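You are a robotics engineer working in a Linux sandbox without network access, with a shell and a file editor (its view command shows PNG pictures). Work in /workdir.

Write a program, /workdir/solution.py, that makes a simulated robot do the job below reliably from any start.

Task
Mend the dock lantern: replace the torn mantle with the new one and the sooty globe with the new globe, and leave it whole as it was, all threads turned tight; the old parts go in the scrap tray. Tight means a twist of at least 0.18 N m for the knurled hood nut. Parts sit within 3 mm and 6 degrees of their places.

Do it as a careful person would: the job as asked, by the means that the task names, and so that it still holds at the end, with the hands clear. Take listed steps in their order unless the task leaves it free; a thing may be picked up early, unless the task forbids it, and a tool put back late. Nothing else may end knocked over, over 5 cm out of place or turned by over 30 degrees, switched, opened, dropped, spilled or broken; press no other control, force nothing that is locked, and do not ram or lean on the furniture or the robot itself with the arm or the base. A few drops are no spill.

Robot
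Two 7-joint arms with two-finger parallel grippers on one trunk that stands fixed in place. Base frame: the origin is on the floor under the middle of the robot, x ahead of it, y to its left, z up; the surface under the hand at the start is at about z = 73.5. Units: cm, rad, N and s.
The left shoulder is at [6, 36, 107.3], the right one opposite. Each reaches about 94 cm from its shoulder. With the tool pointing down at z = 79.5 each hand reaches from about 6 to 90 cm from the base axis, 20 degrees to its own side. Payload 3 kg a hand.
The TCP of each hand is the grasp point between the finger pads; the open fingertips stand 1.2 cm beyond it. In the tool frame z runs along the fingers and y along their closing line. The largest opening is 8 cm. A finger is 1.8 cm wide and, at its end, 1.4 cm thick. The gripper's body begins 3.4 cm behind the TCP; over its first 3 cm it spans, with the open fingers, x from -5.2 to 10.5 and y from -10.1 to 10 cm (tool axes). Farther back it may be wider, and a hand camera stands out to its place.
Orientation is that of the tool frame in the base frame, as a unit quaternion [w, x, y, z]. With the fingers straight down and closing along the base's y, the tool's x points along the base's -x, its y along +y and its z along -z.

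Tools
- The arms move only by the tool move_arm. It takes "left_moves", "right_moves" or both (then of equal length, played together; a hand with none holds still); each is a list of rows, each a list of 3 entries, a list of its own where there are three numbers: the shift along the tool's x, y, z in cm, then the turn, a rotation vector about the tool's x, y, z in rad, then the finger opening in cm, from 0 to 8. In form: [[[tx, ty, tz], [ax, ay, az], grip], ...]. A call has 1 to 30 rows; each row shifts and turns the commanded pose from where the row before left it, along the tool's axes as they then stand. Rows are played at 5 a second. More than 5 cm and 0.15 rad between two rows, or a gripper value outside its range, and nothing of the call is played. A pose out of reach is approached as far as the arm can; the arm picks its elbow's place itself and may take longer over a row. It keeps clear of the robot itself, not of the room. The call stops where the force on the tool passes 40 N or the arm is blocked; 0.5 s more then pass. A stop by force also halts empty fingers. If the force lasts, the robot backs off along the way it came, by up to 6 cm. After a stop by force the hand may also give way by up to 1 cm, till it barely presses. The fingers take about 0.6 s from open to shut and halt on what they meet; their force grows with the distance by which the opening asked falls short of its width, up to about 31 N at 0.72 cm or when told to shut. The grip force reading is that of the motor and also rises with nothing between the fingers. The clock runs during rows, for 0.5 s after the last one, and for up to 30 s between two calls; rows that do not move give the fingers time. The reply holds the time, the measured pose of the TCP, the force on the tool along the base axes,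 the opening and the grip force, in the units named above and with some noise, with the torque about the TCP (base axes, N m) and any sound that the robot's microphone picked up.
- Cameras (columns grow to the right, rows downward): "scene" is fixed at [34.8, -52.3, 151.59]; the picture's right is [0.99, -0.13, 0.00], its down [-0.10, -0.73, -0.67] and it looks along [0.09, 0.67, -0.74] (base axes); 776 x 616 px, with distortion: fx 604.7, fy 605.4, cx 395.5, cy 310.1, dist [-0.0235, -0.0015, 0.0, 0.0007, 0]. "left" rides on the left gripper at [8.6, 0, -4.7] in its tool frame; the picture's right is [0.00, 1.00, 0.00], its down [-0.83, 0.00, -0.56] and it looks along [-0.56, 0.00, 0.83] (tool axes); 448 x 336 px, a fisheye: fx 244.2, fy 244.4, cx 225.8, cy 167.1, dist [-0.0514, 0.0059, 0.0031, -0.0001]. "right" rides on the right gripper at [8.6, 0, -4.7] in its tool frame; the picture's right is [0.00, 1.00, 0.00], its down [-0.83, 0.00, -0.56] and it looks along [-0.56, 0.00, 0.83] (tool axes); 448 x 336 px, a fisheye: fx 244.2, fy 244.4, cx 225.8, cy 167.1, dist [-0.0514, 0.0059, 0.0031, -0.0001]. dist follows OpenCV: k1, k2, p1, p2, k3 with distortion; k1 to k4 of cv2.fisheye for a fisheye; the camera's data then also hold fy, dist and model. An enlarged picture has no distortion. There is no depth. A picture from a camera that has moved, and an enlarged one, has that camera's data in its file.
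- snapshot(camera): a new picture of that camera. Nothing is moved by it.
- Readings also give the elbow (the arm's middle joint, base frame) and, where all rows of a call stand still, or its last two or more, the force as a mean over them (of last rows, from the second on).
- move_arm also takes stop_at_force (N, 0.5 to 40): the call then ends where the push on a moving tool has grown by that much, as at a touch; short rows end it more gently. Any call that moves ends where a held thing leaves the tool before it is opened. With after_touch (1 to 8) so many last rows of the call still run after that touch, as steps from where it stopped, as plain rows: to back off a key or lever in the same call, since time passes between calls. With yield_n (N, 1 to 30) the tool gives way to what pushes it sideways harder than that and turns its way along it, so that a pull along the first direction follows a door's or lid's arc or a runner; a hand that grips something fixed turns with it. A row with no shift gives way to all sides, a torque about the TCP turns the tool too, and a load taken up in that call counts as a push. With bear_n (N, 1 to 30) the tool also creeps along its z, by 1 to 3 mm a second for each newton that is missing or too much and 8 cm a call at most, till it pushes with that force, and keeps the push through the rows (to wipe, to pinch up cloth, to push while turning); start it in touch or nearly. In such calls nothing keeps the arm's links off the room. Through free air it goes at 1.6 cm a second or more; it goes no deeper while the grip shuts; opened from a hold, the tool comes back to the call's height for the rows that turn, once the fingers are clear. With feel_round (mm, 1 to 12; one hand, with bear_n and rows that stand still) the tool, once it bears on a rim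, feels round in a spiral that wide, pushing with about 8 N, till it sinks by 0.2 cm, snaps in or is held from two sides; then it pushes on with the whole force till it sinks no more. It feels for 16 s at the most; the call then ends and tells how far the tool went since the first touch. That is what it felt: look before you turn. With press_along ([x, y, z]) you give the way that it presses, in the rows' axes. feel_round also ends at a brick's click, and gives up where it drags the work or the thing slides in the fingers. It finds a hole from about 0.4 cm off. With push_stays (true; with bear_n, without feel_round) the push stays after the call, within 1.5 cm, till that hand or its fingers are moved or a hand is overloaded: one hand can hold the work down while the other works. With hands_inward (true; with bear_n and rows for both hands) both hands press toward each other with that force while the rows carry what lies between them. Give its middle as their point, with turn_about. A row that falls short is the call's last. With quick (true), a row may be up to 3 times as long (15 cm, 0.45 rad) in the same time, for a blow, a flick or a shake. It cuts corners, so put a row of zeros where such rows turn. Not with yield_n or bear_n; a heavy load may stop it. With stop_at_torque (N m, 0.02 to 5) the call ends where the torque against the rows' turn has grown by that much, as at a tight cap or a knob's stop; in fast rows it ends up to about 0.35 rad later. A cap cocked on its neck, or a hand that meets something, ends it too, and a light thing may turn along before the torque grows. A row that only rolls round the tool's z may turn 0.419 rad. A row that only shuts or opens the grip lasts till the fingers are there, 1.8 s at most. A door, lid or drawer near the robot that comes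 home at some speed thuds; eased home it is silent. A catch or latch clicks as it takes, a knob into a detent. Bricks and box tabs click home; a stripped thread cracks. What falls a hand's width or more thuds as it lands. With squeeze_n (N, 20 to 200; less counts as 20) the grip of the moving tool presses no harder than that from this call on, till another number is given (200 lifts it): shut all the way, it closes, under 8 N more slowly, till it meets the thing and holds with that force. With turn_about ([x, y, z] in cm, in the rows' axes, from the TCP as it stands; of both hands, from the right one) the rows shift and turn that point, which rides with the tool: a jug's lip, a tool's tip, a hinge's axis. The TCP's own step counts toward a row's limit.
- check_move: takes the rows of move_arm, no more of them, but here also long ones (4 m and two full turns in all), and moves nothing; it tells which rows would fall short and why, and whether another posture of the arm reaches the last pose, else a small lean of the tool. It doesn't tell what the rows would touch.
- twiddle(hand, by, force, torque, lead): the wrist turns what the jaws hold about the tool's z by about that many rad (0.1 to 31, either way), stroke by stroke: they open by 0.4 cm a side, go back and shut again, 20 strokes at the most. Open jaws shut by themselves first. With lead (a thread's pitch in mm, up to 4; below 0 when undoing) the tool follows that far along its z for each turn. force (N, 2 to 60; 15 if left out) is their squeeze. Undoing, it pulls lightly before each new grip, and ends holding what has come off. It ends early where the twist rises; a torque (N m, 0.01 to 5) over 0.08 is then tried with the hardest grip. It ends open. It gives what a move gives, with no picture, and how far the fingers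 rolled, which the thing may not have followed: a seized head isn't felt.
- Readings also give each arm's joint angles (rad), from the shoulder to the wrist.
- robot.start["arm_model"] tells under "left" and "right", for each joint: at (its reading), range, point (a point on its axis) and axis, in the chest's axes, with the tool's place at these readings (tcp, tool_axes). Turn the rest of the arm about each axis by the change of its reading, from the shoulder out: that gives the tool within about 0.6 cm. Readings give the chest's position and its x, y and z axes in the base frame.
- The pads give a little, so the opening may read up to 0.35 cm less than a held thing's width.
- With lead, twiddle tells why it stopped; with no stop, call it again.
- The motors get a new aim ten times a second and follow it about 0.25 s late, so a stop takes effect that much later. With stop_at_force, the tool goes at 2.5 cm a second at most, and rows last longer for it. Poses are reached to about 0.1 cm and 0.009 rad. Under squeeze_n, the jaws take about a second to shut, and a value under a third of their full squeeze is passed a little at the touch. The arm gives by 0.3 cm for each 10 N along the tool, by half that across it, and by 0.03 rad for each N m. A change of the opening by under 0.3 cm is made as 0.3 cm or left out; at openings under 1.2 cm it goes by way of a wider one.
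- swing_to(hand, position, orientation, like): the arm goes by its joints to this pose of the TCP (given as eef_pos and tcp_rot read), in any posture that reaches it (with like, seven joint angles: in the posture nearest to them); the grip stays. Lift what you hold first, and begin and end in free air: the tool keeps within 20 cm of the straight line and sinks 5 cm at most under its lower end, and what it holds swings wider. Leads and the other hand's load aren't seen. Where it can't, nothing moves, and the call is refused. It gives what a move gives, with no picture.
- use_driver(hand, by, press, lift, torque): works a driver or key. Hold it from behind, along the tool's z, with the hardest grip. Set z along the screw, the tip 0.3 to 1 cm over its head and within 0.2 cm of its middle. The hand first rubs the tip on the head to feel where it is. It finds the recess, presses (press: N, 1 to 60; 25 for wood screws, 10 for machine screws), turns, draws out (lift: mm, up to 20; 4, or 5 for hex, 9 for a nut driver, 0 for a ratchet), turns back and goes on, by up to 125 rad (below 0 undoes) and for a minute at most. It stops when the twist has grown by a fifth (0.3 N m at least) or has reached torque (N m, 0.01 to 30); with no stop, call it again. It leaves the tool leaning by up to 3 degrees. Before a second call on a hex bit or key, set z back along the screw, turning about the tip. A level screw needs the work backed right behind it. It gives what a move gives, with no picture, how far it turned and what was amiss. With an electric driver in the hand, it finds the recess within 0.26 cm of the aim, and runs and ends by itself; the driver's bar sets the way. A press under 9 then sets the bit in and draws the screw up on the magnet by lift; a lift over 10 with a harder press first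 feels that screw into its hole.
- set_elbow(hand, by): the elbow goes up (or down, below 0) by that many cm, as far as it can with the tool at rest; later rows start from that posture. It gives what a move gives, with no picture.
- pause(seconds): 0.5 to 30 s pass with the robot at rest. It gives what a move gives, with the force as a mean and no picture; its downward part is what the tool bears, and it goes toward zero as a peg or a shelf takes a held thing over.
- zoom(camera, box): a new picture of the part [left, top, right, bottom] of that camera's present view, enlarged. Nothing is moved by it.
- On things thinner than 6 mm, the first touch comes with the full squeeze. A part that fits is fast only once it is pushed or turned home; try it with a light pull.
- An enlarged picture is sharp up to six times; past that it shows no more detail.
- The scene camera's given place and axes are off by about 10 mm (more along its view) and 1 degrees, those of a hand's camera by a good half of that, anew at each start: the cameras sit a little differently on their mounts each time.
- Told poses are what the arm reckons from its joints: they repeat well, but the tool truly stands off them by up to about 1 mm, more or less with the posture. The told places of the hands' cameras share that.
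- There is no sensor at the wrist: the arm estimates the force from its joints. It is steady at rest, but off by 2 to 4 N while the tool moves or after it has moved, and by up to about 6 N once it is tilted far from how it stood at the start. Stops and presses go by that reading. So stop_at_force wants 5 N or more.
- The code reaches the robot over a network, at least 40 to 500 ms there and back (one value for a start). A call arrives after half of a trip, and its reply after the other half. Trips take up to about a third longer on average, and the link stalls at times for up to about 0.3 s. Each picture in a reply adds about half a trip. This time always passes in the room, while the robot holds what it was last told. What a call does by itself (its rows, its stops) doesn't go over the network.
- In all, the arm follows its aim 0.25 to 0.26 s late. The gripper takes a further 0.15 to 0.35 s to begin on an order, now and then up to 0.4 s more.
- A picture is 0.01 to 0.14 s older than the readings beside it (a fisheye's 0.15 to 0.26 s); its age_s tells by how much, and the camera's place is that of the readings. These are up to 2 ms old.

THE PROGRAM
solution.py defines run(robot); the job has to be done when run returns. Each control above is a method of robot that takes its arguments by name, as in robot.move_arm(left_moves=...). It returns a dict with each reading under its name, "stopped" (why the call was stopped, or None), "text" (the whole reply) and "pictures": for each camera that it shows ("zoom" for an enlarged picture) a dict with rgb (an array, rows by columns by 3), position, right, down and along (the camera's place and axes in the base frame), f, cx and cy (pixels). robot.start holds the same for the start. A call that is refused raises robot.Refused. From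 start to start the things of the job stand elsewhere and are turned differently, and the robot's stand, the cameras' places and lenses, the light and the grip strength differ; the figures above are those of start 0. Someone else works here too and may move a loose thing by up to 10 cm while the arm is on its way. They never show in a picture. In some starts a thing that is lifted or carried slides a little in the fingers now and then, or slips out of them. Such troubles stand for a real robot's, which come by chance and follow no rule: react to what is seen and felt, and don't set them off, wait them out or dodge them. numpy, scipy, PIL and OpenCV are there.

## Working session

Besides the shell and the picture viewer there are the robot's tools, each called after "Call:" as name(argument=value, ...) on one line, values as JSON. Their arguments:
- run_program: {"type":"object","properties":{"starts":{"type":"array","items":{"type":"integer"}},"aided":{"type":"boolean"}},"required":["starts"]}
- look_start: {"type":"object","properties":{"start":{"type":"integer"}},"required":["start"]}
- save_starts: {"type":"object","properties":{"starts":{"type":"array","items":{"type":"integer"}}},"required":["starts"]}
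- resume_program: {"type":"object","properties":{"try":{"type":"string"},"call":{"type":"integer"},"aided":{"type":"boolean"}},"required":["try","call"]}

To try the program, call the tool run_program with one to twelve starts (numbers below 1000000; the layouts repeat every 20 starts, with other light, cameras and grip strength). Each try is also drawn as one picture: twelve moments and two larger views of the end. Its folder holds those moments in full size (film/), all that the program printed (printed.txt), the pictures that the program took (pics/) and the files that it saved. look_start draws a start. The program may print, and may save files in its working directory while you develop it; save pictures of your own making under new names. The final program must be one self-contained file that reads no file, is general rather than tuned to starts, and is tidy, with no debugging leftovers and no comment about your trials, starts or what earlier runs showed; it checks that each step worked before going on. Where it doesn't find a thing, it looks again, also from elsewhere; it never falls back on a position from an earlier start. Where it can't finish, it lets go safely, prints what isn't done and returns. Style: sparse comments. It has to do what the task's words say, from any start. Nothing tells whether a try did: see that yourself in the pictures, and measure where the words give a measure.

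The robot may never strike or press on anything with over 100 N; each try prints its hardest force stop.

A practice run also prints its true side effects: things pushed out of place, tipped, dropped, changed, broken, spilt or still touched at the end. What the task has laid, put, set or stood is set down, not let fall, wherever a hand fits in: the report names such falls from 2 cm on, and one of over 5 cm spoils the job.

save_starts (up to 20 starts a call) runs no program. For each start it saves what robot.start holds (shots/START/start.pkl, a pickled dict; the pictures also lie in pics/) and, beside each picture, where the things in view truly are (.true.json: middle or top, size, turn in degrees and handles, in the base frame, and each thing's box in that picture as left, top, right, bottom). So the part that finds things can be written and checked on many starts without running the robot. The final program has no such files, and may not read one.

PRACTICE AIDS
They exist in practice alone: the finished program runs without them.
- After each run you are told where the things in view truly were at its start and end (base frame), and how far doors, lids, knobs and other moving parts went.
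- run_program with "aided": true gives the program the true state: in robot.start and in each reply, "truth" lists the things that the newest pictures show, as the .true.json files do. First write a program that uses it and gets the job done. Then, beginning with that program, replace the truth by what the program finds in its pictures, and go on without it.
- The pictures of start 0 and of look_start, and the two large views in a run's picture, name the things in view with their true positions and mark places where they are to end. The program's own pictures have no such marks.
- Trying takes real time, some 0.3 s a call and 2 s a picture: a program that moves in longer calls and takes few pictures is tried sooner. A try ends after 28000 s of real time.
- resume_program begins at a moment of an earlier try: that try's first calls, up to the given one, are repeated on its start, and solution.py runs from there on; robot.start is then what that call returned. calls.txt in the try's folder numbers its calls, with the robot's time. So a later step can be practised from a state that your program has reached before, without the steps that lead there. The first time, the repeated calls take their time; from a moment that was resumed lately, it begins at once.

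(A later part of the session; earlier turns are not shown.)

```bash
cd /workdir && cat src/b_see.py
```

```text
# ---- seeing ----

class View:
    """A hand camera's picture, with the tool's pose and opening at the time."""

    def __init__(self, picture, tool, width, arm):
        self.picture, self.tool, self.arm = picture, tool, arm
        self.lab = cv2.cvtColor(picture["rgb"].astype(np.float32) / 255, cv2.COLOR_RGB2Lab)
        soft = cv2.GaussianBlur(self.lab, (0, 0), 0.9)
        gx, gy = (cv2.Sobel(soft, cv2.CV_32F, *d, scale=1 / 8) for d in ((1, 0), (0, 1)))
        self.tensor = np.dstack([(gx * gx - gy * gy).sum(2), 2 * (gx * gy).sum(2), (gx * gx + gy * gy).sum(2)])
        self.usable = self.free_pixels(width)

    def camera(self):
        return self.tool @ self.arm.mount

    def pixels(self, local):
        """Where points in the camera's frame show."""
        p = self.picture
        side = np.hypot(local[..., 0], local[..., 1]) + 1e-9
        if p.get("model") == "fisheye":
            t = np.minimum(np.arctan2(side, local[..., 2]), 1.5)
            scale = t * np.polyval([*p["dist"][::-1], 1], t * t) / side
        else:
            scale = 1 / np.maximum(local[..., 2], 0.01 * side)
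        return local[..., :2] * scale[..., None] * [p["f"], p.get("fy", p["f"])] + [p["cx"], p["cy"]]

    def project(self, points):
        return self.pixels(apply(inverse(self.camera()), points))

    def scale(self, point):
        """Pixels to the cm at a point."""
        ray = point - self.camera()[:3, 3]
        across = along(unit(ray))[:, :2].T
        return norm(self.project(point + 0.1 * across) - self.project(point), axis=1).mean() / 0.1

    def free_pixels(self, width):
        """The pixels that show neither the hand nor the lens's black corners."""
        mask = np.ones(self.lab.shape[:2], np.uint8)
        to_camera = inverse(self.arm.mount)
        for sign in (1, -1):
            slices = [[(x, sign * (width / 2 + y), z) for x in (-half, half) for y in (inner, outer)]
                      for z, half, inner, outer in FINGER]
            for low, high in zip(slices, slices[1:]):
                corners = np.round(self.pixels(apply(to_camera, low + high))).astype(np.int32)
                cv2.fillConvexPoly(mask, cv2.convexHull(corners), 0)
        palm = [(x, y, z) for x, z in ((1.7, -3.3), (3.2, -8)) for y in np.linspace(-10.2, 10.2, 15)]
        palm = self.pixels(apply(to_camera, palm[:15] + palm[:14:-1]))
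        cv2.fillPoly(mask, [np.round(palm).astype(np.int32)], 0)
        black = cv2.morphologyEx((self.picture["rgb"].max(2) == 0).astype(np.uint8), cv2.MORPH_OPEN, np.ones((9, 9)))
        return cv2.erode(mask & (1 - black), np.ones((5, 5), np.uint8), borderValue=0).astype(np.float32)

    def ignore(self, shape, T):
        """Leaves out the pixels that a thing covers."""
        hull = cv2.convexHull(np.round(self.project(apply(T, shape.surface()))).astype(np.int32))
        cv2.fillConvexPoly(self.usable, hull, 0)
        cv2.polylines(self.usable, [hull], True, 0, 5)

    def colour(self, name):
        """Which pixels are red, grey or white, judged against the table's wood."""
        light, a, b = self.lab.transpose(2, 0, 1)
        chroma, hue = np.hypot(a, b), np.degrees(np.arctan2(b, a))
        wood = (hue > 58) & (hue < 100) & (chroma > 12)
        wood_light, wood_chroma = (np.percentile(x[wood], 60) if wood.any() else 25 for x in (light, chroma))
        grey = chroma < 0.6 * wood_chroma
        return {"red": (chroma > 30) & (hue > 10) & (hue < 48), "grey": grey,
                "white": grey & (light > 0.9 * wood_light)}[name].astype(np.float32)

    def sample(self, image, at):
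        flat = np.clip(at, -9, 9999).reshape(-1, at.shape[-2], 2).astype(np.float32)
        return cv2.remap(image, flat, None, cv2.INTER_LINEAR).reshape(at.shape[:-1] + image.shape[2:])

    def directions(self, blur):
        """The edges' doubled angle as a vector, of length near 1 on a clear edge."""
        t = cv2.GaussianBlur(self.tensor, (0, 0), blur) if blur > 0.5 else self.tensor
        return np.dstack([t[..., :2] / (t[..., 2:] + 2.5 / max(1, blur)) * self.usable[..., None], self.usable])

    def outline(self, shape, T, step=None):
        """A shape's visible edge points in its own frame, their pixels and their normals in the picture."""
        eye = apply(inverse(T), self.camera()[:3, 3])
        points, tangents = shape.edges(eye, step or shape.radius / 12)
        at = self.project(apply(T, points))
        normals = unit(self.project(apply(T, points + 0.01 * tangents)) - at)[:, ::-1] * [1, -1]
        return points, at, normals


# Slices of a finger with some margin: tool z, half its width, inner and outer face.
FINGER = [(1.3, 1.05, -0.15, 1.55), (-0.8, 1.05, -0.15, 1.7), (-2.5, 1.2, 0.8, 2.9), (-3.6, 1.2, 0.3, 2.9)]


def agreement(found, normals):
    """Mean agreement of sampled edge directions with a model's normals; unseen points count partly against it."""
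    nx, ny = normals[..., 0], normals[..., 1]
    seen = found[..., 2].sum(-1)
    return (found[..., 0] * (nx * nx - ny * ny) + found[..., 1] * 2 * nx * ny).sum(-1) / np.maximum(
        seen, 0.6 * found.shape[-2] + 1e-6)


def quality(view, shape, T):
    _, at, normals = view.outline(shape, T)
    if len(at) < 8:
        return 0.0
    blur = 0.03 * view.scale(apply(T, shape.middle))
    return float(agreement(view.sample(view.directions(blur), at), normals))


def matches(view, shape, T, spread):
    """Pairs a shape's edge points with edges in the picture about `spread` cm away at the most."""
    points, at, normals = view.outline(shape, T)
    if len(points) < 8:
        return None
    scale = view.scale(apply(T, shape.middle))
    sigma = max(1.0, spread * scale)
    offsets = np.linspace(-2.5, 2.5, 2 * int(min(5 * sigma, 40)) + 1) * sigma
    t = view.sample(view.tensor, at[:, None] + offsets[:, None] * normals[:, None])
    nx, ny = normals[:, :1], normals[:, 1:]
    power = np.maximum(t[..., 0] * (nx * nx - ny * ny) + t[..., 1] * 2 * nx * ny, 0)
    peak = (power >= np.roll(power, 1, 1)) & (power > np.roll(power, -1, 1))
    peak[:, [0, -1]] = False
    worth = peak * power / (power + 0.3 * t[..., 2] + 3) * np.exp(-0.5 * (offsets / sigma) ** 2)
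    best, rows = np.clip(worth.argmax(1), 1, len(offsets) - 2), np.arange(len(at))
    low, top, high = (np.sqrt(power[rows, best + k]) for k in (-1, 0, 1))
    offset = offsets[best] + (offsets[1] - offsets[0]) * np.clip((high - low) / (4 * top - 2 * low - 2 * high + 1e-6),
                                                                 -0.5, 0.5)
    weight = worth[rows, best] * (view.sample(view.usable, at) > 0.99)
    noise = max(0.5, 0.015 * scale, 0.25 * sigma)
    return points, at + offset[:, None] * normals, normals, np.sqrt(weight * 40 / len(at)) / noise


def fit(views, shape, T, slack, spread=0.3, arm=None):
    """Refines a shape's pose on the pictures' edges. `slack` is the doubt in its place (x, y, z) and in its
    turn about its own axes. With `arm`, that arm's camera mount is refined too."""
    slack = np.r_[slack, MOUNT_SLACK if arm else []] + 1e-6
    centre, first_mount = pose(shape.middle), arm.mount if arm else None

    def placed(x):
        if arm:
            arm.mount = first_mount @ pose(x[6:9], spin(x[9:]))
        return shifted(T @ centre @ pose(R=spin(x[3:6])) @ inverse(centre), x[:3])

    def misfit(x, pairs):
        at = placed(x)
        return np.concatenate([((v.project(apply(at, points)) - target) * normals).sum(1) * weight
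                               for v, (points, target, normals, weight) in pairs])

    x = np.zeros(len(slack))
    for width in np.geomspace(spread, 0.04, 12):
        pairs = [(v, m) for v in views for m in [matches(v, shape, placed(x), width)] if m]
        if not pairs:
            break
        now = misfit(x, pairs)
        J = np.array([misfit(x + step, pairs) - now for step in np.eye(len(x)) * 1e-4]).T * 1e4
        x -= np.linalg.solve(J.T @ J + np.diag(slack ** -2), J.T @ now + x / slack ** 2)
    T = placed(x)
    return T, min(quality(v, shape, T) for v in views)


MOUNT_SLACK = [0.7] * 3 + [0.015] * 3


def search(view, shape, guesses, reach, tolerance, keep=3, colour=None):
    """Slides each guessed pose over the level plane, up to `reach` cm; gives the best places, best first."""
    scale = view.scale(apply(guesses[0], shape.middle))
    field = view.directions(0.6 * tolerance * scale)
    tint = cv2.blur(view.colour(colour), (int(shape.radius * scale) | 1,) * 2) if colour else view.usable * 0 + 1
    eye, found = view.camera()[:3, 3], []
    for guess in guesses:
        block = min(reach, max(2 * tolerance, 0.12 * norm(apply(guess, shape.middle) - eye)))
        count = int(np.ceil((reach - block) / (2 * block)))
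        fine = np.linspace(-block, block, int(2 * block / tolerance) + 2)
        fine = np.pad(grid(fine, fine), ((0, 0), (0, 1)))
        for x, y in grid(*[np.arange(-count, count + 1) * 2 * block] * 2):
            T = shifted(guess, [x, y, 0])
            middles = view.project(apply(T, shape.middle) + fine)
            weight = np.minimum(1, 0.3 + 1.4 * view.sample(tint, middles))
            if np.hypot(x, y) > reach + block or weight.max() < 0.5:
                continue
            points, _, normals = view.outline(shape, T, shape.radius / 5)
            if len(points) > 8:
                at = view.project(apply(T, points) + fine[:, None])
                score = weight * agreement(view.sample(field, at), normals)
                found.append((score.max(), shifted(T, fine[score.argmax()])))
    best = []
    for score, T in sorted(found, key=lambda f: -f[0]):
        if len(best) < keep and not any(norm(T - other) < 3 * tolerance and np.allclose(T[:3, :3], other[:3, :3])
                                        for other in best):
            best.append(T)
    return best
```

```bash
cd /workdir && cat src/c_arm.py
```

```text
# ---- moving ----

class Trouble(Exception):
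    """A step did not work out."""


# Spheres that cover the hand: tool x, y, z and radius.
HAND = np.array([(0, y, z, r) for y in np.linspace(-8.4, 8.4, 9) for z, r in ((-5.3, 2.2), (-8.5, 3.0))]
                + [(-3.8, 0, -5.9, 1.9), (-3.8, 0, -7.8, 1.9), (9.6, 0, -6.7, 2.1), (7, 0, -8, 1.2), (4.5, 0, -9, 1.2),
                   (0, 0, -14, 5.2), (0, 6.5, -14, 3.2), (0, -6.5, -14, 3.2)])
STILL = [0.0, 0.0, 0.0]


class Arm:
    def __init__(self, robot, side, state):
        self.robot, self.side, self.state = robot, side, state
        self.sign = 1 if side == "left" else -1
        model = robot.start["arm_model"][side]
        chest = pose(state["chest position"], np.array(state["chest axes"]).T)
        self.zero, self.limits = np.array(model["at"]), np.array(model["range"]).T
        self.pivots, self.axes = apply(chest, model["point"]), unit(np.array(model["axis"]) @ chest[:3, :3].T)
        self.home = chest @ pose(model["tcp"], spin(rotvec(np.array(model["tool_axes"]).T)))
        camera = robot.start["pictures"][side]
        self.told_mount = inverse(self.home) @ pose(camera["position"], self.camera_axes(camera))
        self.mount = self.told_mount
        self.grip, self.load = 8.0, np.zeros((0, 3))

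    @staticmethod
    def camera_axes(picture):
        return spin(rotvec(np.c_[picture["right"], picture["down"], picture["along"]]))

    @property
    def tool(self):
        w, x, y, z = self.state[self.side + "_tcp_rot"]
        return pose(self.state[self.side + "_eef_pos"], Rotation.from_quat([x, y, z, w]).as_matrix())

    @property
    def joints(self):
        return np.array(self.state[self.side + "_joint angles"])

    @property
    def width(self):
        return self.state[self.side + "_width"]

    def call(self, control, **arguments):
        reply = getattr(self.robot, control)(**arguments)
        self.state.update(reply)
        return reply

    # kinematics, for many postures at once

    def forward(self, q):
        R, t = np.tile(np.eye(3), (len(q), 1, 1)), np.zeros((len(q), 3))
        pivots, axes = np.empty((2, len(q), 7, 3))
        for i in range(7):
            pivots[:, i], axes[:, i] = R @ self.pivots[i] + t, R @ self.axes[i]
            R = R @ spin(np.outer(q[:, i] - self.zero[i], self.axes[i]))
            t = pivots[:, i] - R @ self.pivots[i]
        return R @ self.home[:3, 3] + t, R @ self.home[:3, :3], pivots, axes

    def solve(self, targets, q, rounds=40):
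        """Joint angles for tool poses, and the room to the joints' limits (below 0 where out of reach)."""
        low, high = self.limits
        for i in range(rounds):
            place, R, pivots, axes = self.forward(q)
            error = np.c_[(targets[:, :3, 3] - place) / 40, rotvec(targets[:, :3, :3] @ R.swapaxes(1, 2))]
            J = np.concatenate([np.cross(axes, place[:, None] - pivots) / 40, axes], 2).swapaxes(1, 2)
            undo = J.swapaxes(1, 2) @ np.linalg.inv(J @ J.swapaxes(1, 2) + 1e-3 * np.eye(6))
            ease = np.maximum(0, 0.6 - (q - low)) - np.maximum(0, 0.6 - (high - q))
            ease[:, 2] -= 0.15 * q[:, 2]
            ease = ease[..., None] * (i < 0.6 * rounds)
            step = (undo @ (error[..., None] - J @ ease) + ease)[..., 0]
            q = np.clip(q + step / np.maximum(1, np.abs(step).max(1, keepdims=True) / 0.4), low, high)
        room = np.minimum(q - low, high - q).min(1)
        return q, np.where(norm(error, axis=1) < 5e-3, room, -1.0)

    def postures(self, targets):
        """The best of three wrist rolls for each tool pose."""
        bearing = np.arctan2(*(targets[:, 1::-1, 3] - self.pivots[0, 1::-1]).T) * self.axes[0, 2]
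        seeds = np.array([[b, 0, 0, 2, 0, 1.2, roll] for b in bearing for roll in (-3, -0.8, 1.5)])
        q, room = self.solve(np.repeat(targets, 3, 0), seeds)
        best = room.reshape(-1, 3).argmax(1) + 3 * np.arange(len(targets))
        return q[best], room[best]

    def clearance(self, targets, q, cloud, grip, load=(), landing=False):
        """The least gap from hand, forearm and load to the points in `cloud` and to the table, which fingers and
        load may touch when `landing`."""
        fingers = [(0, s * (grip / 2 + y), z, r) for s in (1, -1)
                   for y, z, r in ((0.7, 0.5, 0.9), (0.8, -0.6, 1.0), (1.7, -2.4, 1.2))]
        loose = np.vstack([fingers, np.pad(np.reshape(load, (-1, 3)), ((0, 0), (0, 1)))])
        spheres = np.vstack([loose, HAND])
        centres = spheres[:, :3] @ targets[:, :3, :3].swapaxes(1, 2) + targets[:, None, :3, 3]
        pivots = self.forward(q)[2]
        share = np.linspace(0, 1, 6)[:, None]
        forearm = pivots[:, 4, None] * (1 - share) + pivots[:, 3, None] * share
        centres = np.concatenate([centres, pivots[:, 6, None], forearm], 1)
        radii = np.r_[spheres[:, 3], 5.5, [7.0] * 6]
        over_table = (centres[..., 2] - radii)[:, len(loose) * landing:].min(1) - TABLE + 0.5
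        return np.minimum((cloud.query(centres, distance_upper_bound=14)[0] - radii).min(1), over_table)

    # motion

    def play(self, rows, **options):
        for i in range(0, len(rows), 30):
            reply = self.call("move_arm", **{self.side + "_moves": rows[i:i + 30]}, **options)
            if reply["stopped"]:
                break
        return reply

    def still(self, count=1):
        return [[STILL, STILL, float(self.grip)]] * count

    def set_grip(self, opening, **options):
        self.grip = opening
        self.play(self.still(), **options)
        return self.width

    def follow(self, path, **options):
        """Plays a list of tool poses and lets the arm come to rest; tells whether it was stopped."""
        steps = [inverse(a) @ b for a, b in zip([self.tool] + path, path)]
        rows = [[s[:3, 3].tolist(), rotvec(s[:3, :3]).tolist(), float(self.grip)] for s in steps]
        return bool(self.play(rows + self.still(1), **options)["stopped"])

    def line(self, target, step=3.5, **options):
        start = self.tool
        shift, turn = target[:3, 3] - start[:3, 3], rotvec(target[:3, :3] @ start[:3, :3].T)
        count = int(max(norm(shift) / step, norm(turn) / 0.14)) + 1
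        return self.follow([pose(start[:3, 3] + shift * s, spin(turn * s) @ start[:3, :3])
                            for s in np.arange(1, count + 1) / count], **options)

    def go(self, target, step=3.5):
        if self.line(target, step):
            raise Trouble(f"the {self.side} arm was stopped: {self.state['stopped']}")

    def settle(self, target, within=0.03):
        for _ in range(4):
            now = self.tool
            shift, turn = target[:3, 3] - now[:3, 3], rotvec(target[:3, :3] @ now[:3, :3].T)
            if norm(shift) < within and norm(turn) < 0.006:
                break
            self.go(pose(now[:3, 3] + 0.85 * shift, spin(0.85 * turn) @ now[:3, :3]))

    @staticmethod
    def sweeps(start, end):
        """Paths between two poses, with the wrist rolled the short and the long way round."""
        leans = [rotvec(along(-T[:3, 2])) for T in (start, end)]
        rolls = [spin(lean).T @ T[:3, :3] for lean, T in zip(leans, (start, end))]
        short = rotvec(rolls[1] @ rolls[0].T)[2]
        shift, sway = end[:3, 3] - start[:3, 3], leans[1] - leans[0]
        for roll in (short, short - np.copysign(2 * np.pi, short)):
            count = int(max(norm(shift) / 3.5, (norm(sway) + abs(roll)) / 0.14)) + 1
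            yield [pose(start[:3, 3] + shift * s, spin(leans[0] + sway * s) @ spin(roll * s * UP) @ rolls[0])
                   for s in np.arange(1, count + 1) / count]

    def track(self, path):
        """The postures along a path, or None where it would run into a joint's limit."""
        q, postures = self.joints[None], []
        for T in path:
            q, room = self.solve(T[None], q, 6)
            if room[0] < 0.03:
                return None
            postures.append(q[0])
        return np.array(postures)

    def travel(self, target, cloud):
        """Up as far as needed, across, and down to a pose in free air."""
        start = self.tool
        lowest = min(start[2, 3], target[2, 3])
        for height in [None, *np.arange(lowest, TABLE + 42, 3)]:
            a, b = (T if height is None else raised(T, max(0, height - T[2, 3])) for T in (start, target))
            paths = [(path, self.track(path)) for path in self.sweeps(a, b)]
            paths = [(path, q) for path, q in paths if q is not None]
            if paths:
                path, q = paths[0]
                gaps = self.clearance(np.array(path), q, cloud, self.grip, self.load)
                if gaps.min() > min(2.5, max(gaps[-1] - 0.2, 1.0)):
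                    break
        else:
            a, b = (raised(T, max(0, TABLE + 45 - T[2, 3])) for T in (start, target))
            path = None
        if a[2, 3] > start[2, 3] + 0.1:
            self.go(a)
        if path and self.follow(path):
            raise Trouble(f"the {self.side} arm was stopped: {self.state['stopped']}")
        if norm(self.tool[:3, 3] - b[:3, 3]) > 1 or norm(rotvec(self.tool[:3, :3].T @ b[:3, :3])) > 0.08:
            self.swing(b)
        if self.tool[2, 3] > target[2, 3] + 0.3:
            self.go(target)

    def swing(self, target):
        lift = lambda T: raised(T, max(0, TABLE + 45 - T[2, 3]))
        self.go(lift(self.tool))
        high = lift(target)
        x, y, z, w = Rotation.from_matrix(high[:3, :3]).as_quat().tolist()
        try:
            self.call("swing_to", hand=self.side, position=high[:3, 3].tolist(), orientation=[w, x, y, z],
                      like=self.postures(target[None])[0][0].tolist())
        except self.robot.Refused as refusal:
            raise Trouble(f"the {self.side} arm can't get there: {refusal}")
        if norm(self.tool[:3, 3] - high[:3, 3]) > 1.5:
            raise Trouble(f"the {self.side} arm fell short")
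        self.go(target)

    def look(self, point=None, size=None):
        """A picture: the whole view, or enlarged to `size` cm across at a point."""
        if point is None:
            picture = self.call("snapshot", camera=self.side)["pictures"][self.side]
        else:
            whole = self.robot.start["pictures"][self.side]
            local = apply(inverse(self.tool @ self.mount), point)
            angle = np.arctan2(norm(local[:2]), local[2])
            centre = whole["f"] * angle * (1 + whole["dist"][0] * angle ** 2) * unit(local[:2]) + [whole["cx"],
                                                                                                   whole["cy"]]
            half = np.clip(whole["f"] * np.arctan(size / 2 / norm(local)), 37, 160)
            last = np.array(whole["rgb"].shape[1::-1]) - 1
            centre = np.clip(centre, 20, last - 20)
            box = np.r_[np.maximum(centre - half, 0), np.minimum(centre + half, last)]
            picture = self.call("zoom", camera=self.side, box=[int(b) for b in box])["pictures"]["zoom"]
        tool = pose(self.tool[:3, 3], self.camera_axes(picture) @ self.told_mount[:3, :3].T)
        return View(picture, tool, self.width, self)

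    def watching(self, point, distance, R):
        """The tool pose, with axes R, that has a point in the middle of the camera's view."""
        return pose(point - R @ apply(self.mount, [0, -0.1 * distance, distance]), R)
```

```bash
cd /workdir && sed -n 1,420p src/z_job.py
```

```text
# ---- the things ----

class Thing:
    """Something on the table: its shape, its colour if that helps to find it, and its pose once found."""

    def __init__(self, name, shape, colour=None):
        self.name, self.shape, self.colour, self.pose = name, shape, colour, None

    @property
    def middle(self):
        return apply(self.pose, self.shape.middle)

    def points(self):
        return apply(self.pose, self.shape.surface())

    def guesses(self, place):
        return [pose([*place[:2], TABLE], spin(np.radians(a) * UP))
                for a in (range(-125, -54, 5) if self.shape is LEAFLET else range(0, 180, 8))]


class Part(Thing):
    """A part that goes on the lantern's rod.

    seat: height of its foot on the lantern; entry: how far over the seat its close fit begins; spot: where in
    its own frame the TCP takes it; leans: the hand's leans that clear the rod; widths: gripped and open."""

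    def __init__(self, name, shape, colour, seat, entry, spot, leans, widths, squeeze=200, lying=90):
        super().__init__(name, shape, colour)
        self.seat, self.entry, self.spot, self.leans = seat, entry, np.array(spot, float), leans
        self.width, self.opening = widths
        self.squeeze, self.lying = squeeze, lying
        self.hold = None

    @property
    def span(self):
        return 2.6 * self.shape.radius + 3

    def resting(self, place, slant, bearing=0.0):
        R = spin(bearing * UP) @ spin([0, np.radians(slant), 0])
        return pose([*(place - R @ self.shape.middle)[:2], TABLE + 0.4 + self.shape.resting(R[:, 2])], R)

    def guesses(self, place):
        sideways = [self.resting(place, self.lying, a) for a in np.radians(range(0, 360, 30))]
        return [self.resting(place, 0)] + (sideways if self.lying else [])


def on_axis(axis, place):
    return pose(place, along(axis))


def make_parts(kind, fresh):
    if kind == "mantle":
        return Part("new mantle" if fresh else "torn mantle", MANTLE, "white" if fresh else "grey", 9.7, 6.0,
                    (-0.2, 0, 5.9), (52, 47, 60), (2.1, 3.8), squeeze=20, lying=99)
    return Part("new globe" if fresh else "sooty globe", GLOBE, None, 9.7, 1.1, (-0.18, 3.93, 7.5), (45, 50),
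                (0.4, 1.7))


class Job:
    def __init__(self, robot):
        state = dict(robot.start)
        self.right, self.left = Arm(robot, "right", state), Arm(robot, "left", state)
        self.nut = Part("hood nut", NUT, None, 21.1, 1.3, (0, 0, 1.45), (0,), (2.7, 4.2))
        self.hood = Part("hood", HOOD, "red", 16.9, 1.5, (0, 0, 3.5), (0,), (4.7, 6.4), lying=None)
        self.head = Part("burner head", HEAD, None, 15.7, 6.7, (0, 0, 2.25), (48,), (3.0, 4.1))
        self.old_mantle, self.new_mantle = make_parts("mantle", False), make_parts("mantle", True)
        self.old_globe, self.new_globe = make_parts("globe", False), make_parts("globe", True)
        self.stack = [self.old_mantle, self.old_globe, self.head, self.hood, self.nut]
        self.parts = self.stack + [self.new_mantle, self.new_globe]
        self.cap = Turned(*HOOD.lifted(self.hood.seat), *NUT.lifted(self.nut.seat))
        self.lantern = Thing("lantern", BODY)
        self.tray, self.board = Thing("scrap tray", TRAY, "grey"), Thing("spares board", BOARD, "grey")
        self.leaflet = Thing("leaflet", LEAFLET, "grey")
        self.things = [self.lantern, self.tray, self.board, self.leaflet] + self.parts

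    # the room as known

    def known(self, *but):
        return [t for t in self.things if t.pose is not None and t not in but and getattr(t, "hold", None) is None]

    def cloud(self, *but):
        return cKDTree(np.vstack([np.zeros((1, 3))] + [t.points() for t in self.known(*but)]))

    def set_lantern(self, T):
        self.lantern.pose = T
        for part in self.stack:
            part.pose = raised(T, part.seat)

    def floor(self, place):
        for thing, half, top in ((self.tray, (10, 7.5), TRAY_FLOOR), (self.board, (10, 6), BOARD_TOP)):
            if thing.pose is not None and np.all(np.abs(apply(inverse(thing.pose), place)[:2]) < half):
                return TABLE + top
        return TABLE

    def choose(self, arm, options, cloud, grip, loads=None, rises=(5, 11), bonus=0.0):
        """The index of the tool pose with most room for the joints and the hand, or None if none will do."""
        targets = np.array(options)
        q, room = arm.postures(targets)
        gap = arm.clearance(targets, q, cloud, grip, () if loads is None else loads, landing=True)
        for rise in rises:
            higher = np.array([raised(T, rise) for T in options])
            q, more = arm.solve(higher, q, 12)
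            room = np.minimum(room, more)
            gap = np.minimum(gap, arm.clearance(higher, q, cloud, grip, landing=True))
        ease = np.minimum(1, [room / 0.6, gap / 3])
        change = np.abs(q - arm.joints).max(1)
        score = np.where((room > 0.1) & (gap > 0.15), ease.min(0) + 0.3 * ease.sum(0) - 0.05 * change + bonus, -9)
        return int(score.argmax()) if score.max() > -9 else None

    def go_and_watch(self, arm, point, distance, leans=(30,), headings=range(0, 360, 20)):
        cloud = self.cloud()
        for more in (0, 8, 16):
            options = [arm.watching(point, distance + more, aim(h, lean)) for h in headings for lean in leans]
            best = self.choose(arm, options, cloud, 8, rises=(-2.5, 5))
            if best is not None:
                arm.travel(options[best], cloud)
                return
        raise Trouble(f"the {arm.side} hand can't get over {np.round(point)}")

    def withdraw(self, arm):
        arm.travel(pose((42, 46 * arm.sign, TABLE + 42), aim(180)), self.cloud())

    # finding things

    def sight(self, view, thing, place, reach, shape=None, guesses=None):
        """Likely poses of a thing in a wide view, best first."""
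        shape = shape or thing.shape
        tolerance = 0.2 + 0.055 * shape.radius
        turns = [0, 0, 0.2] if isinstance(shape, Panels) else [0.15 * (shape is not self.cap)] * 2 + [0]
        fits = [fit([view], shape, T, [3, 3, 0.7, *turns], 1.5 * tolerance) for T in
                search(view, shape, guesses or thing.guesses(np.asarray(place, float)), reach, tolerance, 6,
                       "red" if shape is self.cap else thing.colour)]
        return sorted(fits, key=lambda f: -f[1])

    def survey(self):
        """Finds the lantern and the furniture of the job from high up."""
        wanted = [self.lantern, self.leaflet, self.tray, self.board]
        for x, y in ((40, 20), (55, 15), (33, 35), (55, 35)):
            for arm in (self.left, self.right):
                arm.travel(pose((x, y * arm.sign + 6, TABLE + 45), aim(180, 8)), self.cloud())
            views = [self.right.look(), self.left.look()]
            for thing in wanted:
                if thing.pose is not None or (self.lantern.pose is None and thing is not self.lantern):
                    continue
                if thing is self.lantern:
                    fits = [f for v in views for f in self.sight(v, thing, None, 40, self.cap, [pose((48, 0, TABLE))])]
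                else:
                    place = self.lantern.pose[:3, 3] + {self.leaflet: (38, 3, 0), self.tray: (8, -28, 0),
                                                        self.board: (10, 27, 0)}[thing]
                    fits = [f for v in views for f in self.sight(v, thing, place, 24)]
                T, good = max(fits, key=lambda f: f[1], default=(None, 0))
                if good > (0.5 if thing is self.lantern else 0.68):
                    T[2, 3] = TABLE
                    thing.pose = T
                    if thing is self.lantern:
                        self.set_lantern(T)
                    for view in views:
                        view.ignore(thing.shape, T)
            if all(thing.pose is not None for thing in wanted):
                return
        if self.lantern.pose is None or self.tray.pose is None:
            raise Trouble("the lantern or the scrap tray was not found")

    def calibrate(self, arm):
        """Measures how the hand's camera sits, and where the lantern is, from five views of the hood."""
        for _ in range(3):
            foot, views = self.lantern.pose[:3, 3], []
            bearing = np.degrees(np.arctan2(*(foot - arm.pivots[0])[1::-1]))
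            for turn, lean, height in ((225, 0, 37), (330, 0, 30), (115, 0, 30), (90, 48, 38), (90, 48, 29)):
                arm.travel(pose(foot + height * UP, aim(bearing - arm.sign * turn, lean)), self.cloud())
                if not views:
                    fits = self.sight(arm.look(), self.lantern, None, 14, self.cap, [self.lantern.pose])
                    if fits and fits[0][1] > 0.5:
                        foot = np.r_[fits[0][0][:2, 3], TABLE]
                        self.set_lantern(pose(foot))
                views.append(arm.look(foot + 19.5 * UP, 16))
            T = pose(foot)
            for spread in (1.5, 0.8, 0.2):
                T, good = fit(views, self.cap, T, [3, 3, 1, 0, 0, 0], spread, arm)
            if good > 0.55:
                self.set_lantern(T)
                return
            arm.mount = arm.told_mount
        raise Trouble(f"the {arm.side} camera could not be lined up on the lantern")

    def measure_lantern(self, arm, held=None):
        """Measures the lantern's place anew from where the hand is."""
        shape = Turned(*BODY.outlines, *[o for p in self.stack for o in p.shape.lifted(p.seat)])
        for size, reach in ((15, 1.2), (None, 13)):
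            view = arm.look(apply(self.lantern.pose, 17 * UP), size) if size else arm.look()
            if held and held.shape is not GLOBE:
                view.ignore(held.shape, view.tool @ held.hold)
            guesses = [self.lantern.pose] + search(view, shape, [self.lantern.pose], reach, 0.25, 2)
            T, good = max((fit([view], shape, T, [1, 1, 0.01, 0, 0, 0], 0.2) for T in guesses), key=lambda f: f[1])
            if good > 0.4:
                moved = apart(T, self.lantern.pose)
                self.set_lantern(T)
                if moved > 1.5:
                    raise Trouble("the lantern has been moved")
                return view
        raise Trouble("the lantern is not seen where it was")

    def seated_shape(self, part):
        others = [o for p in self.stack if p is not part and p.shape is not GLOBE for o in p.shape.lifted(p.seat)]
        return Turned(*part.shape.lifted(part.seat), among=BODY.outlines + others)

    def inspect(self, arm, part, guess):
        """A close look at a loose part near a guessed pose; gives its pose, or None if it isn't there."""
        shape = part.shape
        view = arm.look(apply(guess, shape.middle), part.span)
        guesses = [guess]
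        if tilt(guess) > 45:
            middle, axis = apply(guess, shape.middle), guess[:3, 2]
            guesses = [shifted(part.resting(middle, part.lying, np.arctan2(axis[1], axis[0]) + turn),
                               (self.floor(middle) - TABLE - 0.4) * UP)
                       for turn in np.radians([0, 180, 15, 195, -15, 165])]
        elif shape is GLOBE:
            guesses += [guess @ pose(R=spin([0.18 * np.cos(a), 0.18 * np.sin(a), 0])) for a in np.arange(6) * np.pi / 3]
        starts = [T for g in guesses for T in search(view, shape, [g], 2.2, 0.1 + 0.03 * shape.radius, 1)]
        fits = [fit([view], shape, T, [1, 1, 0.5, 0.1, 0.1, 0], 0.25) for T in starts]
        T, good = max(fits, key=lambda f: f[1], default=(None, 0))
        if good < 0.52:
            return None
        if tilt(T) < 4:
            T = pose([*T[:2, 3], T[2, 3]])
            T = fit([view], shape, T, [1, 1, 0.5, 0, 0, 0], 0.1)[0]
        return T

    def find(self, arm, part, place):
        """Looks for a loose part round a place, then farther off, and checks each likely spot from close by."""
        part.pose, tried = None, []
        for shift in ((0, 0), (0, 16), (0, -16), (14, 0), (-10, 0), (8, 30), (8, -30)):
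            centre = np.array([place[0] + shift[0], place[1] + shift[1], TABLE + 2])
            try:
                self.go_and_watch(arm, centre, 40)
            except Trouble:
                continue
            view = arm.look(centre, 50)
            for thing in self.known(self.tray, self.board):
                view.ignore(thing.shape, thing.pose)
            fits = [T for T, good in self.sight(view, part, centre, 22) if good > 0.4]
            for T in fits[:4]:
                middle = apply(T, part.shape.middle)
                if all(norm(middle - other) > 1.5 for other in tried):
                    tried.append(middle)
                    try:
                        self.go_and_watch(arm, middle, 17 + 2 * part.shape.radius, leans=(15, 50))
                    except Trouble:
                        continue
                    part.pose = self.inspect(arm, part, T)
                    if part.pose is not None:
                        return
        raise Trouble(f"the {part.name} was not found")

    # taking parts

    def grasps(self, part):
        """Lists of tool poses that take the part, the better kinds first."""
        T, sides = part.pose, (1, -1) if part.spot[1] else (1,)
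        if tilt(T) < 35:
            yield [T @ pose(spin(np.radians(h) * UP) @ (part.spot * [1, side, 1]), aim(h, lean))
                   for lean in part.leans for side in sides for h in range(0, 360, 10)]
            return
        above = T[:3, :3].T @ UP
        heading = np.degrees(np.arctan2(-above[1], -above[0]))
        lowest = self.floor(part.middle) + 0.15
        for leans in ((tilt(T) - 27, tilt(T) - 20), (-48,), (tilt(T), -tilt(T))):
            options = []
            for lean, side in grid(leans, sides):
                turned = heading + 180 * (lean < 0)
                spot = [0, part.spot[1] * side, min(part.spot[2], part.shape.height - 0.5)]
                G = T @ pose(spin(np.radians(turned) * UP) @ spot, aim(turned, lean))
                tips = apply(G, [(x, 0, 1.2) for x in (-0.95, 0.95)])[:, 2].min()
                options.append(raised(G, max(0, lowest - tips)))
            yield options

    def plan_grasp(self, arm, part):
        cloud = self.cloud(part, *([self.lantern, *self.stack] if self.threaded(part) else []))
        for options in self.grasps(part):
            bonus = -0.1 * np.arange(len(options)) / len(options)
            best = self.choose(arm, options, cloud, part.opening + 0.4, bonus=bonus)
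            if best is not None:
                return options[best]
        raise Trouble(f"there is no room to take the {part.name}")

    def threaded(self, part):
        return apart(part.pose, self.lantern.pose) < part.shape.radius and part.pose[2, 3] > TABLE + 8

    def over(self, part, grasp):
        """The tool pose over a grasp from which the hand looks and comes down."""
        clear = self.lantern.pose[2, 3] + ROD_TOP + 3.5 - grasp[2, 3] if self.threaded(part) else 0
        return raised(grasp, max(clear, 6))

    def line_up(self, arm, part):
        """Brings the open hand over the part, looking at it anew; gives the grasp."""
        for _ in range(5):
            if part.pose is None:
                self.find(arm, part, part.last_seen)
            grasp, before = self.plan_grasp(arm, part), part.pose
            arm.grip = 8
            arm.travel(self.over(part, grasp), self.cloud())
            if part in self.stack:
                self.measure_lantern(arm)
            else:
                part.last_seen, part.pose = part.middle, self.inspect(arm, part, before)
                if part.pose is None:
                    continue
            swing = along(before[:3, :3].T @ part.pose[:3, 2])
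            part.pose = pose(part.pose[:3, 3], before[:3, :3] @ swing)
            if norm(part.pose[:3, 3] - before[:3, 3]) < 1.5 and norm(rotvec(swing)) < 0.15:
                return part.pose @ inverse(before) @ grasp
        raise Trouble(f"the {part.name} does not stay in one place")

    def close_on(self, arm, part):
        grasp = self.line_up(arm, part)
        way = part.pose[:3, 2] if tilt(part.pose) < 35 else UP
        near = shifted(grasp, 2.5 * way)
        arm.grip = part.opening
        arm.go(raised(near, arm.tool[2, 3] - near[2, 3]))
        if arm.line(near, 1.0, stop_at_force=9):
            raise Trouble(f"the hand met something over the {part.name}")
        arm.settle(near, 0.05)
        arm.line(grasp, 0.5, stop_at_force=8)
        if norm(arm.tool[:3, 3] - grasp[:3, 3]) > 0.45:
            raise Trouble(f"the fingers met something at the {part.name}")
        if not arm.state["stopped"]:
            arm.settle(grasp, 0.04)
        arm.set_grip(0, squeeze_n=part.squeeze)
        if not self.between_fingers(arm, part):
            raise Trouble(f"the fingers missed the {part.name}")

    @staticmethod
    def between_fingers(arm, part):
        return max(0.15, part.width - 0.5) < arm.width < part.width + 0.5

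    def take_up(self, arm, part):
        """Lifts the part that the fingers are shut on clear of where it was."""
        hold = inverse(arm.tool) @ part.pose
        if not part.spot[1]:
            hold[1, 3] -= apply(hold, [0, 0, part.spot[2]])[1]
        axis = hold[:3, 2]
        across = unit(np.cross([0, 1, 0], axis))
        part.hold = pose(hold[:3, 3], np.c_[across, np.cross(axis, across), axis])
        arm.load = apply(part.hold, part.shape.surface())
        rise = self.lantern.pose[2, 3] + ROD_TOP + 1.5 - part.pose[2, 3] if self.threaded(part) else 5
        if part in self.stack:
            self.stack.remove(part)
        if arm.line(raised(arm.tool, rise), 0.5, stop_at_force=14):
            raise Trouble(f"the {part.name} did not come up freely")
        self.check_hold(arm, part)

    def check_hold(self, arm, part):
        """Makes sure that the part is still held, and measures how it sits in the fingers."""
        if not self.between_fingers(arm, part):
            raise Trouble(f"the {part.name} slipped out")
        view = arm.look(apply(arm.tool @ part.hold, part.shape.middle), part.span)
        start = view.tool @ part.hold
        slack = [0.15, 0.15, 0.2, 0.01, 0.05, 0]
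        T, good = fit([view], part.shape, start, slack, 0.12)
        for drop, angle in grid((0, 0.4, 0.8), (0, -0.2, 0.2)):
            swung = raised(view.tool @ pose(R=spin([0, angle, 0])) @ part.hold, -drop)
            other, better = fit([view], part.shape, swung, slack, 0.25)
            if better > good + 0.06:
                T, good = other, better
        if good > 0.35:
            part.hold = inverse(view.tool) @ T
            arm.load = apply(part.hold, part.shape.surface())

    def let_go(self, arm, part):
        part.pose = arm.tool @ part.hold
        part.last_seen, part.hold, arm.load = part.middle, None, np.zeros((0, 3))
        arm.set_grip(part.opening, squeeze_n=200)

    # putting parts

    def plan_release(self, arm, part, goals, cloud, rises=(5, 11)):
        """Of the poses in which the part may end, turned any way about the vertical, the one that suits the arm."""
        options = [pose(g[:3, 3], spin(a * UP) @ g[:3, :3]) for g in goals for a in np.radians(range(0, 360, 10))]
        tools = [T @ inverse(part.hold) for T in options]
        bonus = -0.2 * (np.arange(len(options)) // 36) / len(goals)
        best = self.choose(arm, tools, cloud, part.opening, arm.load, rises, bonus)
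        if best is None:
            raise Trouble(f"there is no room to put the {part.name}")
        return options[best]

    def free_spots(self, part):
        """Places on the bare table, between the things that stand on it, the roomiest and nearest first."""
        standing = self.known(part, *self.stack)
        marks = np.vstack([t.points()[:, :2] for t in standing if t in (self.tray, self.board, self.leaflet)]
                          + [self.lantern.pose[:2, 3]]).astype(np.float32)
        hull = cv2.convexHull(marks)
        spots = grid(*np.linspace(marks.min(0), marks.max(0), 45).T)
        inside = np.array([cv2.pointPolygonTest(hull, (float(x), float(y)), True) for x, y in spots])
        room = cKDTree(np.vstack([t.points()[:, :2] for t in standing])).query(spots)[0] - part.shape.radius
        bare = np.array([self.floor([x, y, TABLE]) == TABLE for x, y in spots])
        off = spots - self.lantern.pose[:2, 3]
        worth = np.minimum(room, 8) - 0.12 * norm(off, axis=1) - 0.4 * np.maximum(0, off[:, 1] * -part.side)
        chosen = []
        for i in np.argsort(-worth):
            if bare[i] and inside[i] > 0.5 * part.shape.radius and room[i] > 1.5 and len(chosen) < 5 and all(
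                    norm(spots[i] - other) > 5 for other in chosen):
                chosen.append(spots[i])
        return [np.r_[spot, TABLE] for spot in chosen]

    def lower(self, arm, part, goal):
        """Sets the held part down at a pose and looks at where it stands."""
        arm.travel(raised(goal, 3) @ inverse(part.hold), self.cloud())
        self.check_hold(arm, part)
        tool = goal @ inverse(part.hold)
        arm.go(raised(tool, 1.2))
        if not arm.line(raised(tool, -1.2), 0.25, stop_at_force=5) or arm.tool[2, 3] > tool[2, 3] + 0.8:
            raise Trouble(f"the {part.name} did not touch down where it should")
        self.let_go(arm, part)
        arm.go(raised(arm.tool, 6), 1.5)
        arm.set_grip(8)
        part.pose = self.inspect(arm, part, part.pose)
        if part.pose is None:
            self.find(arm, part, part.last_seen)
```

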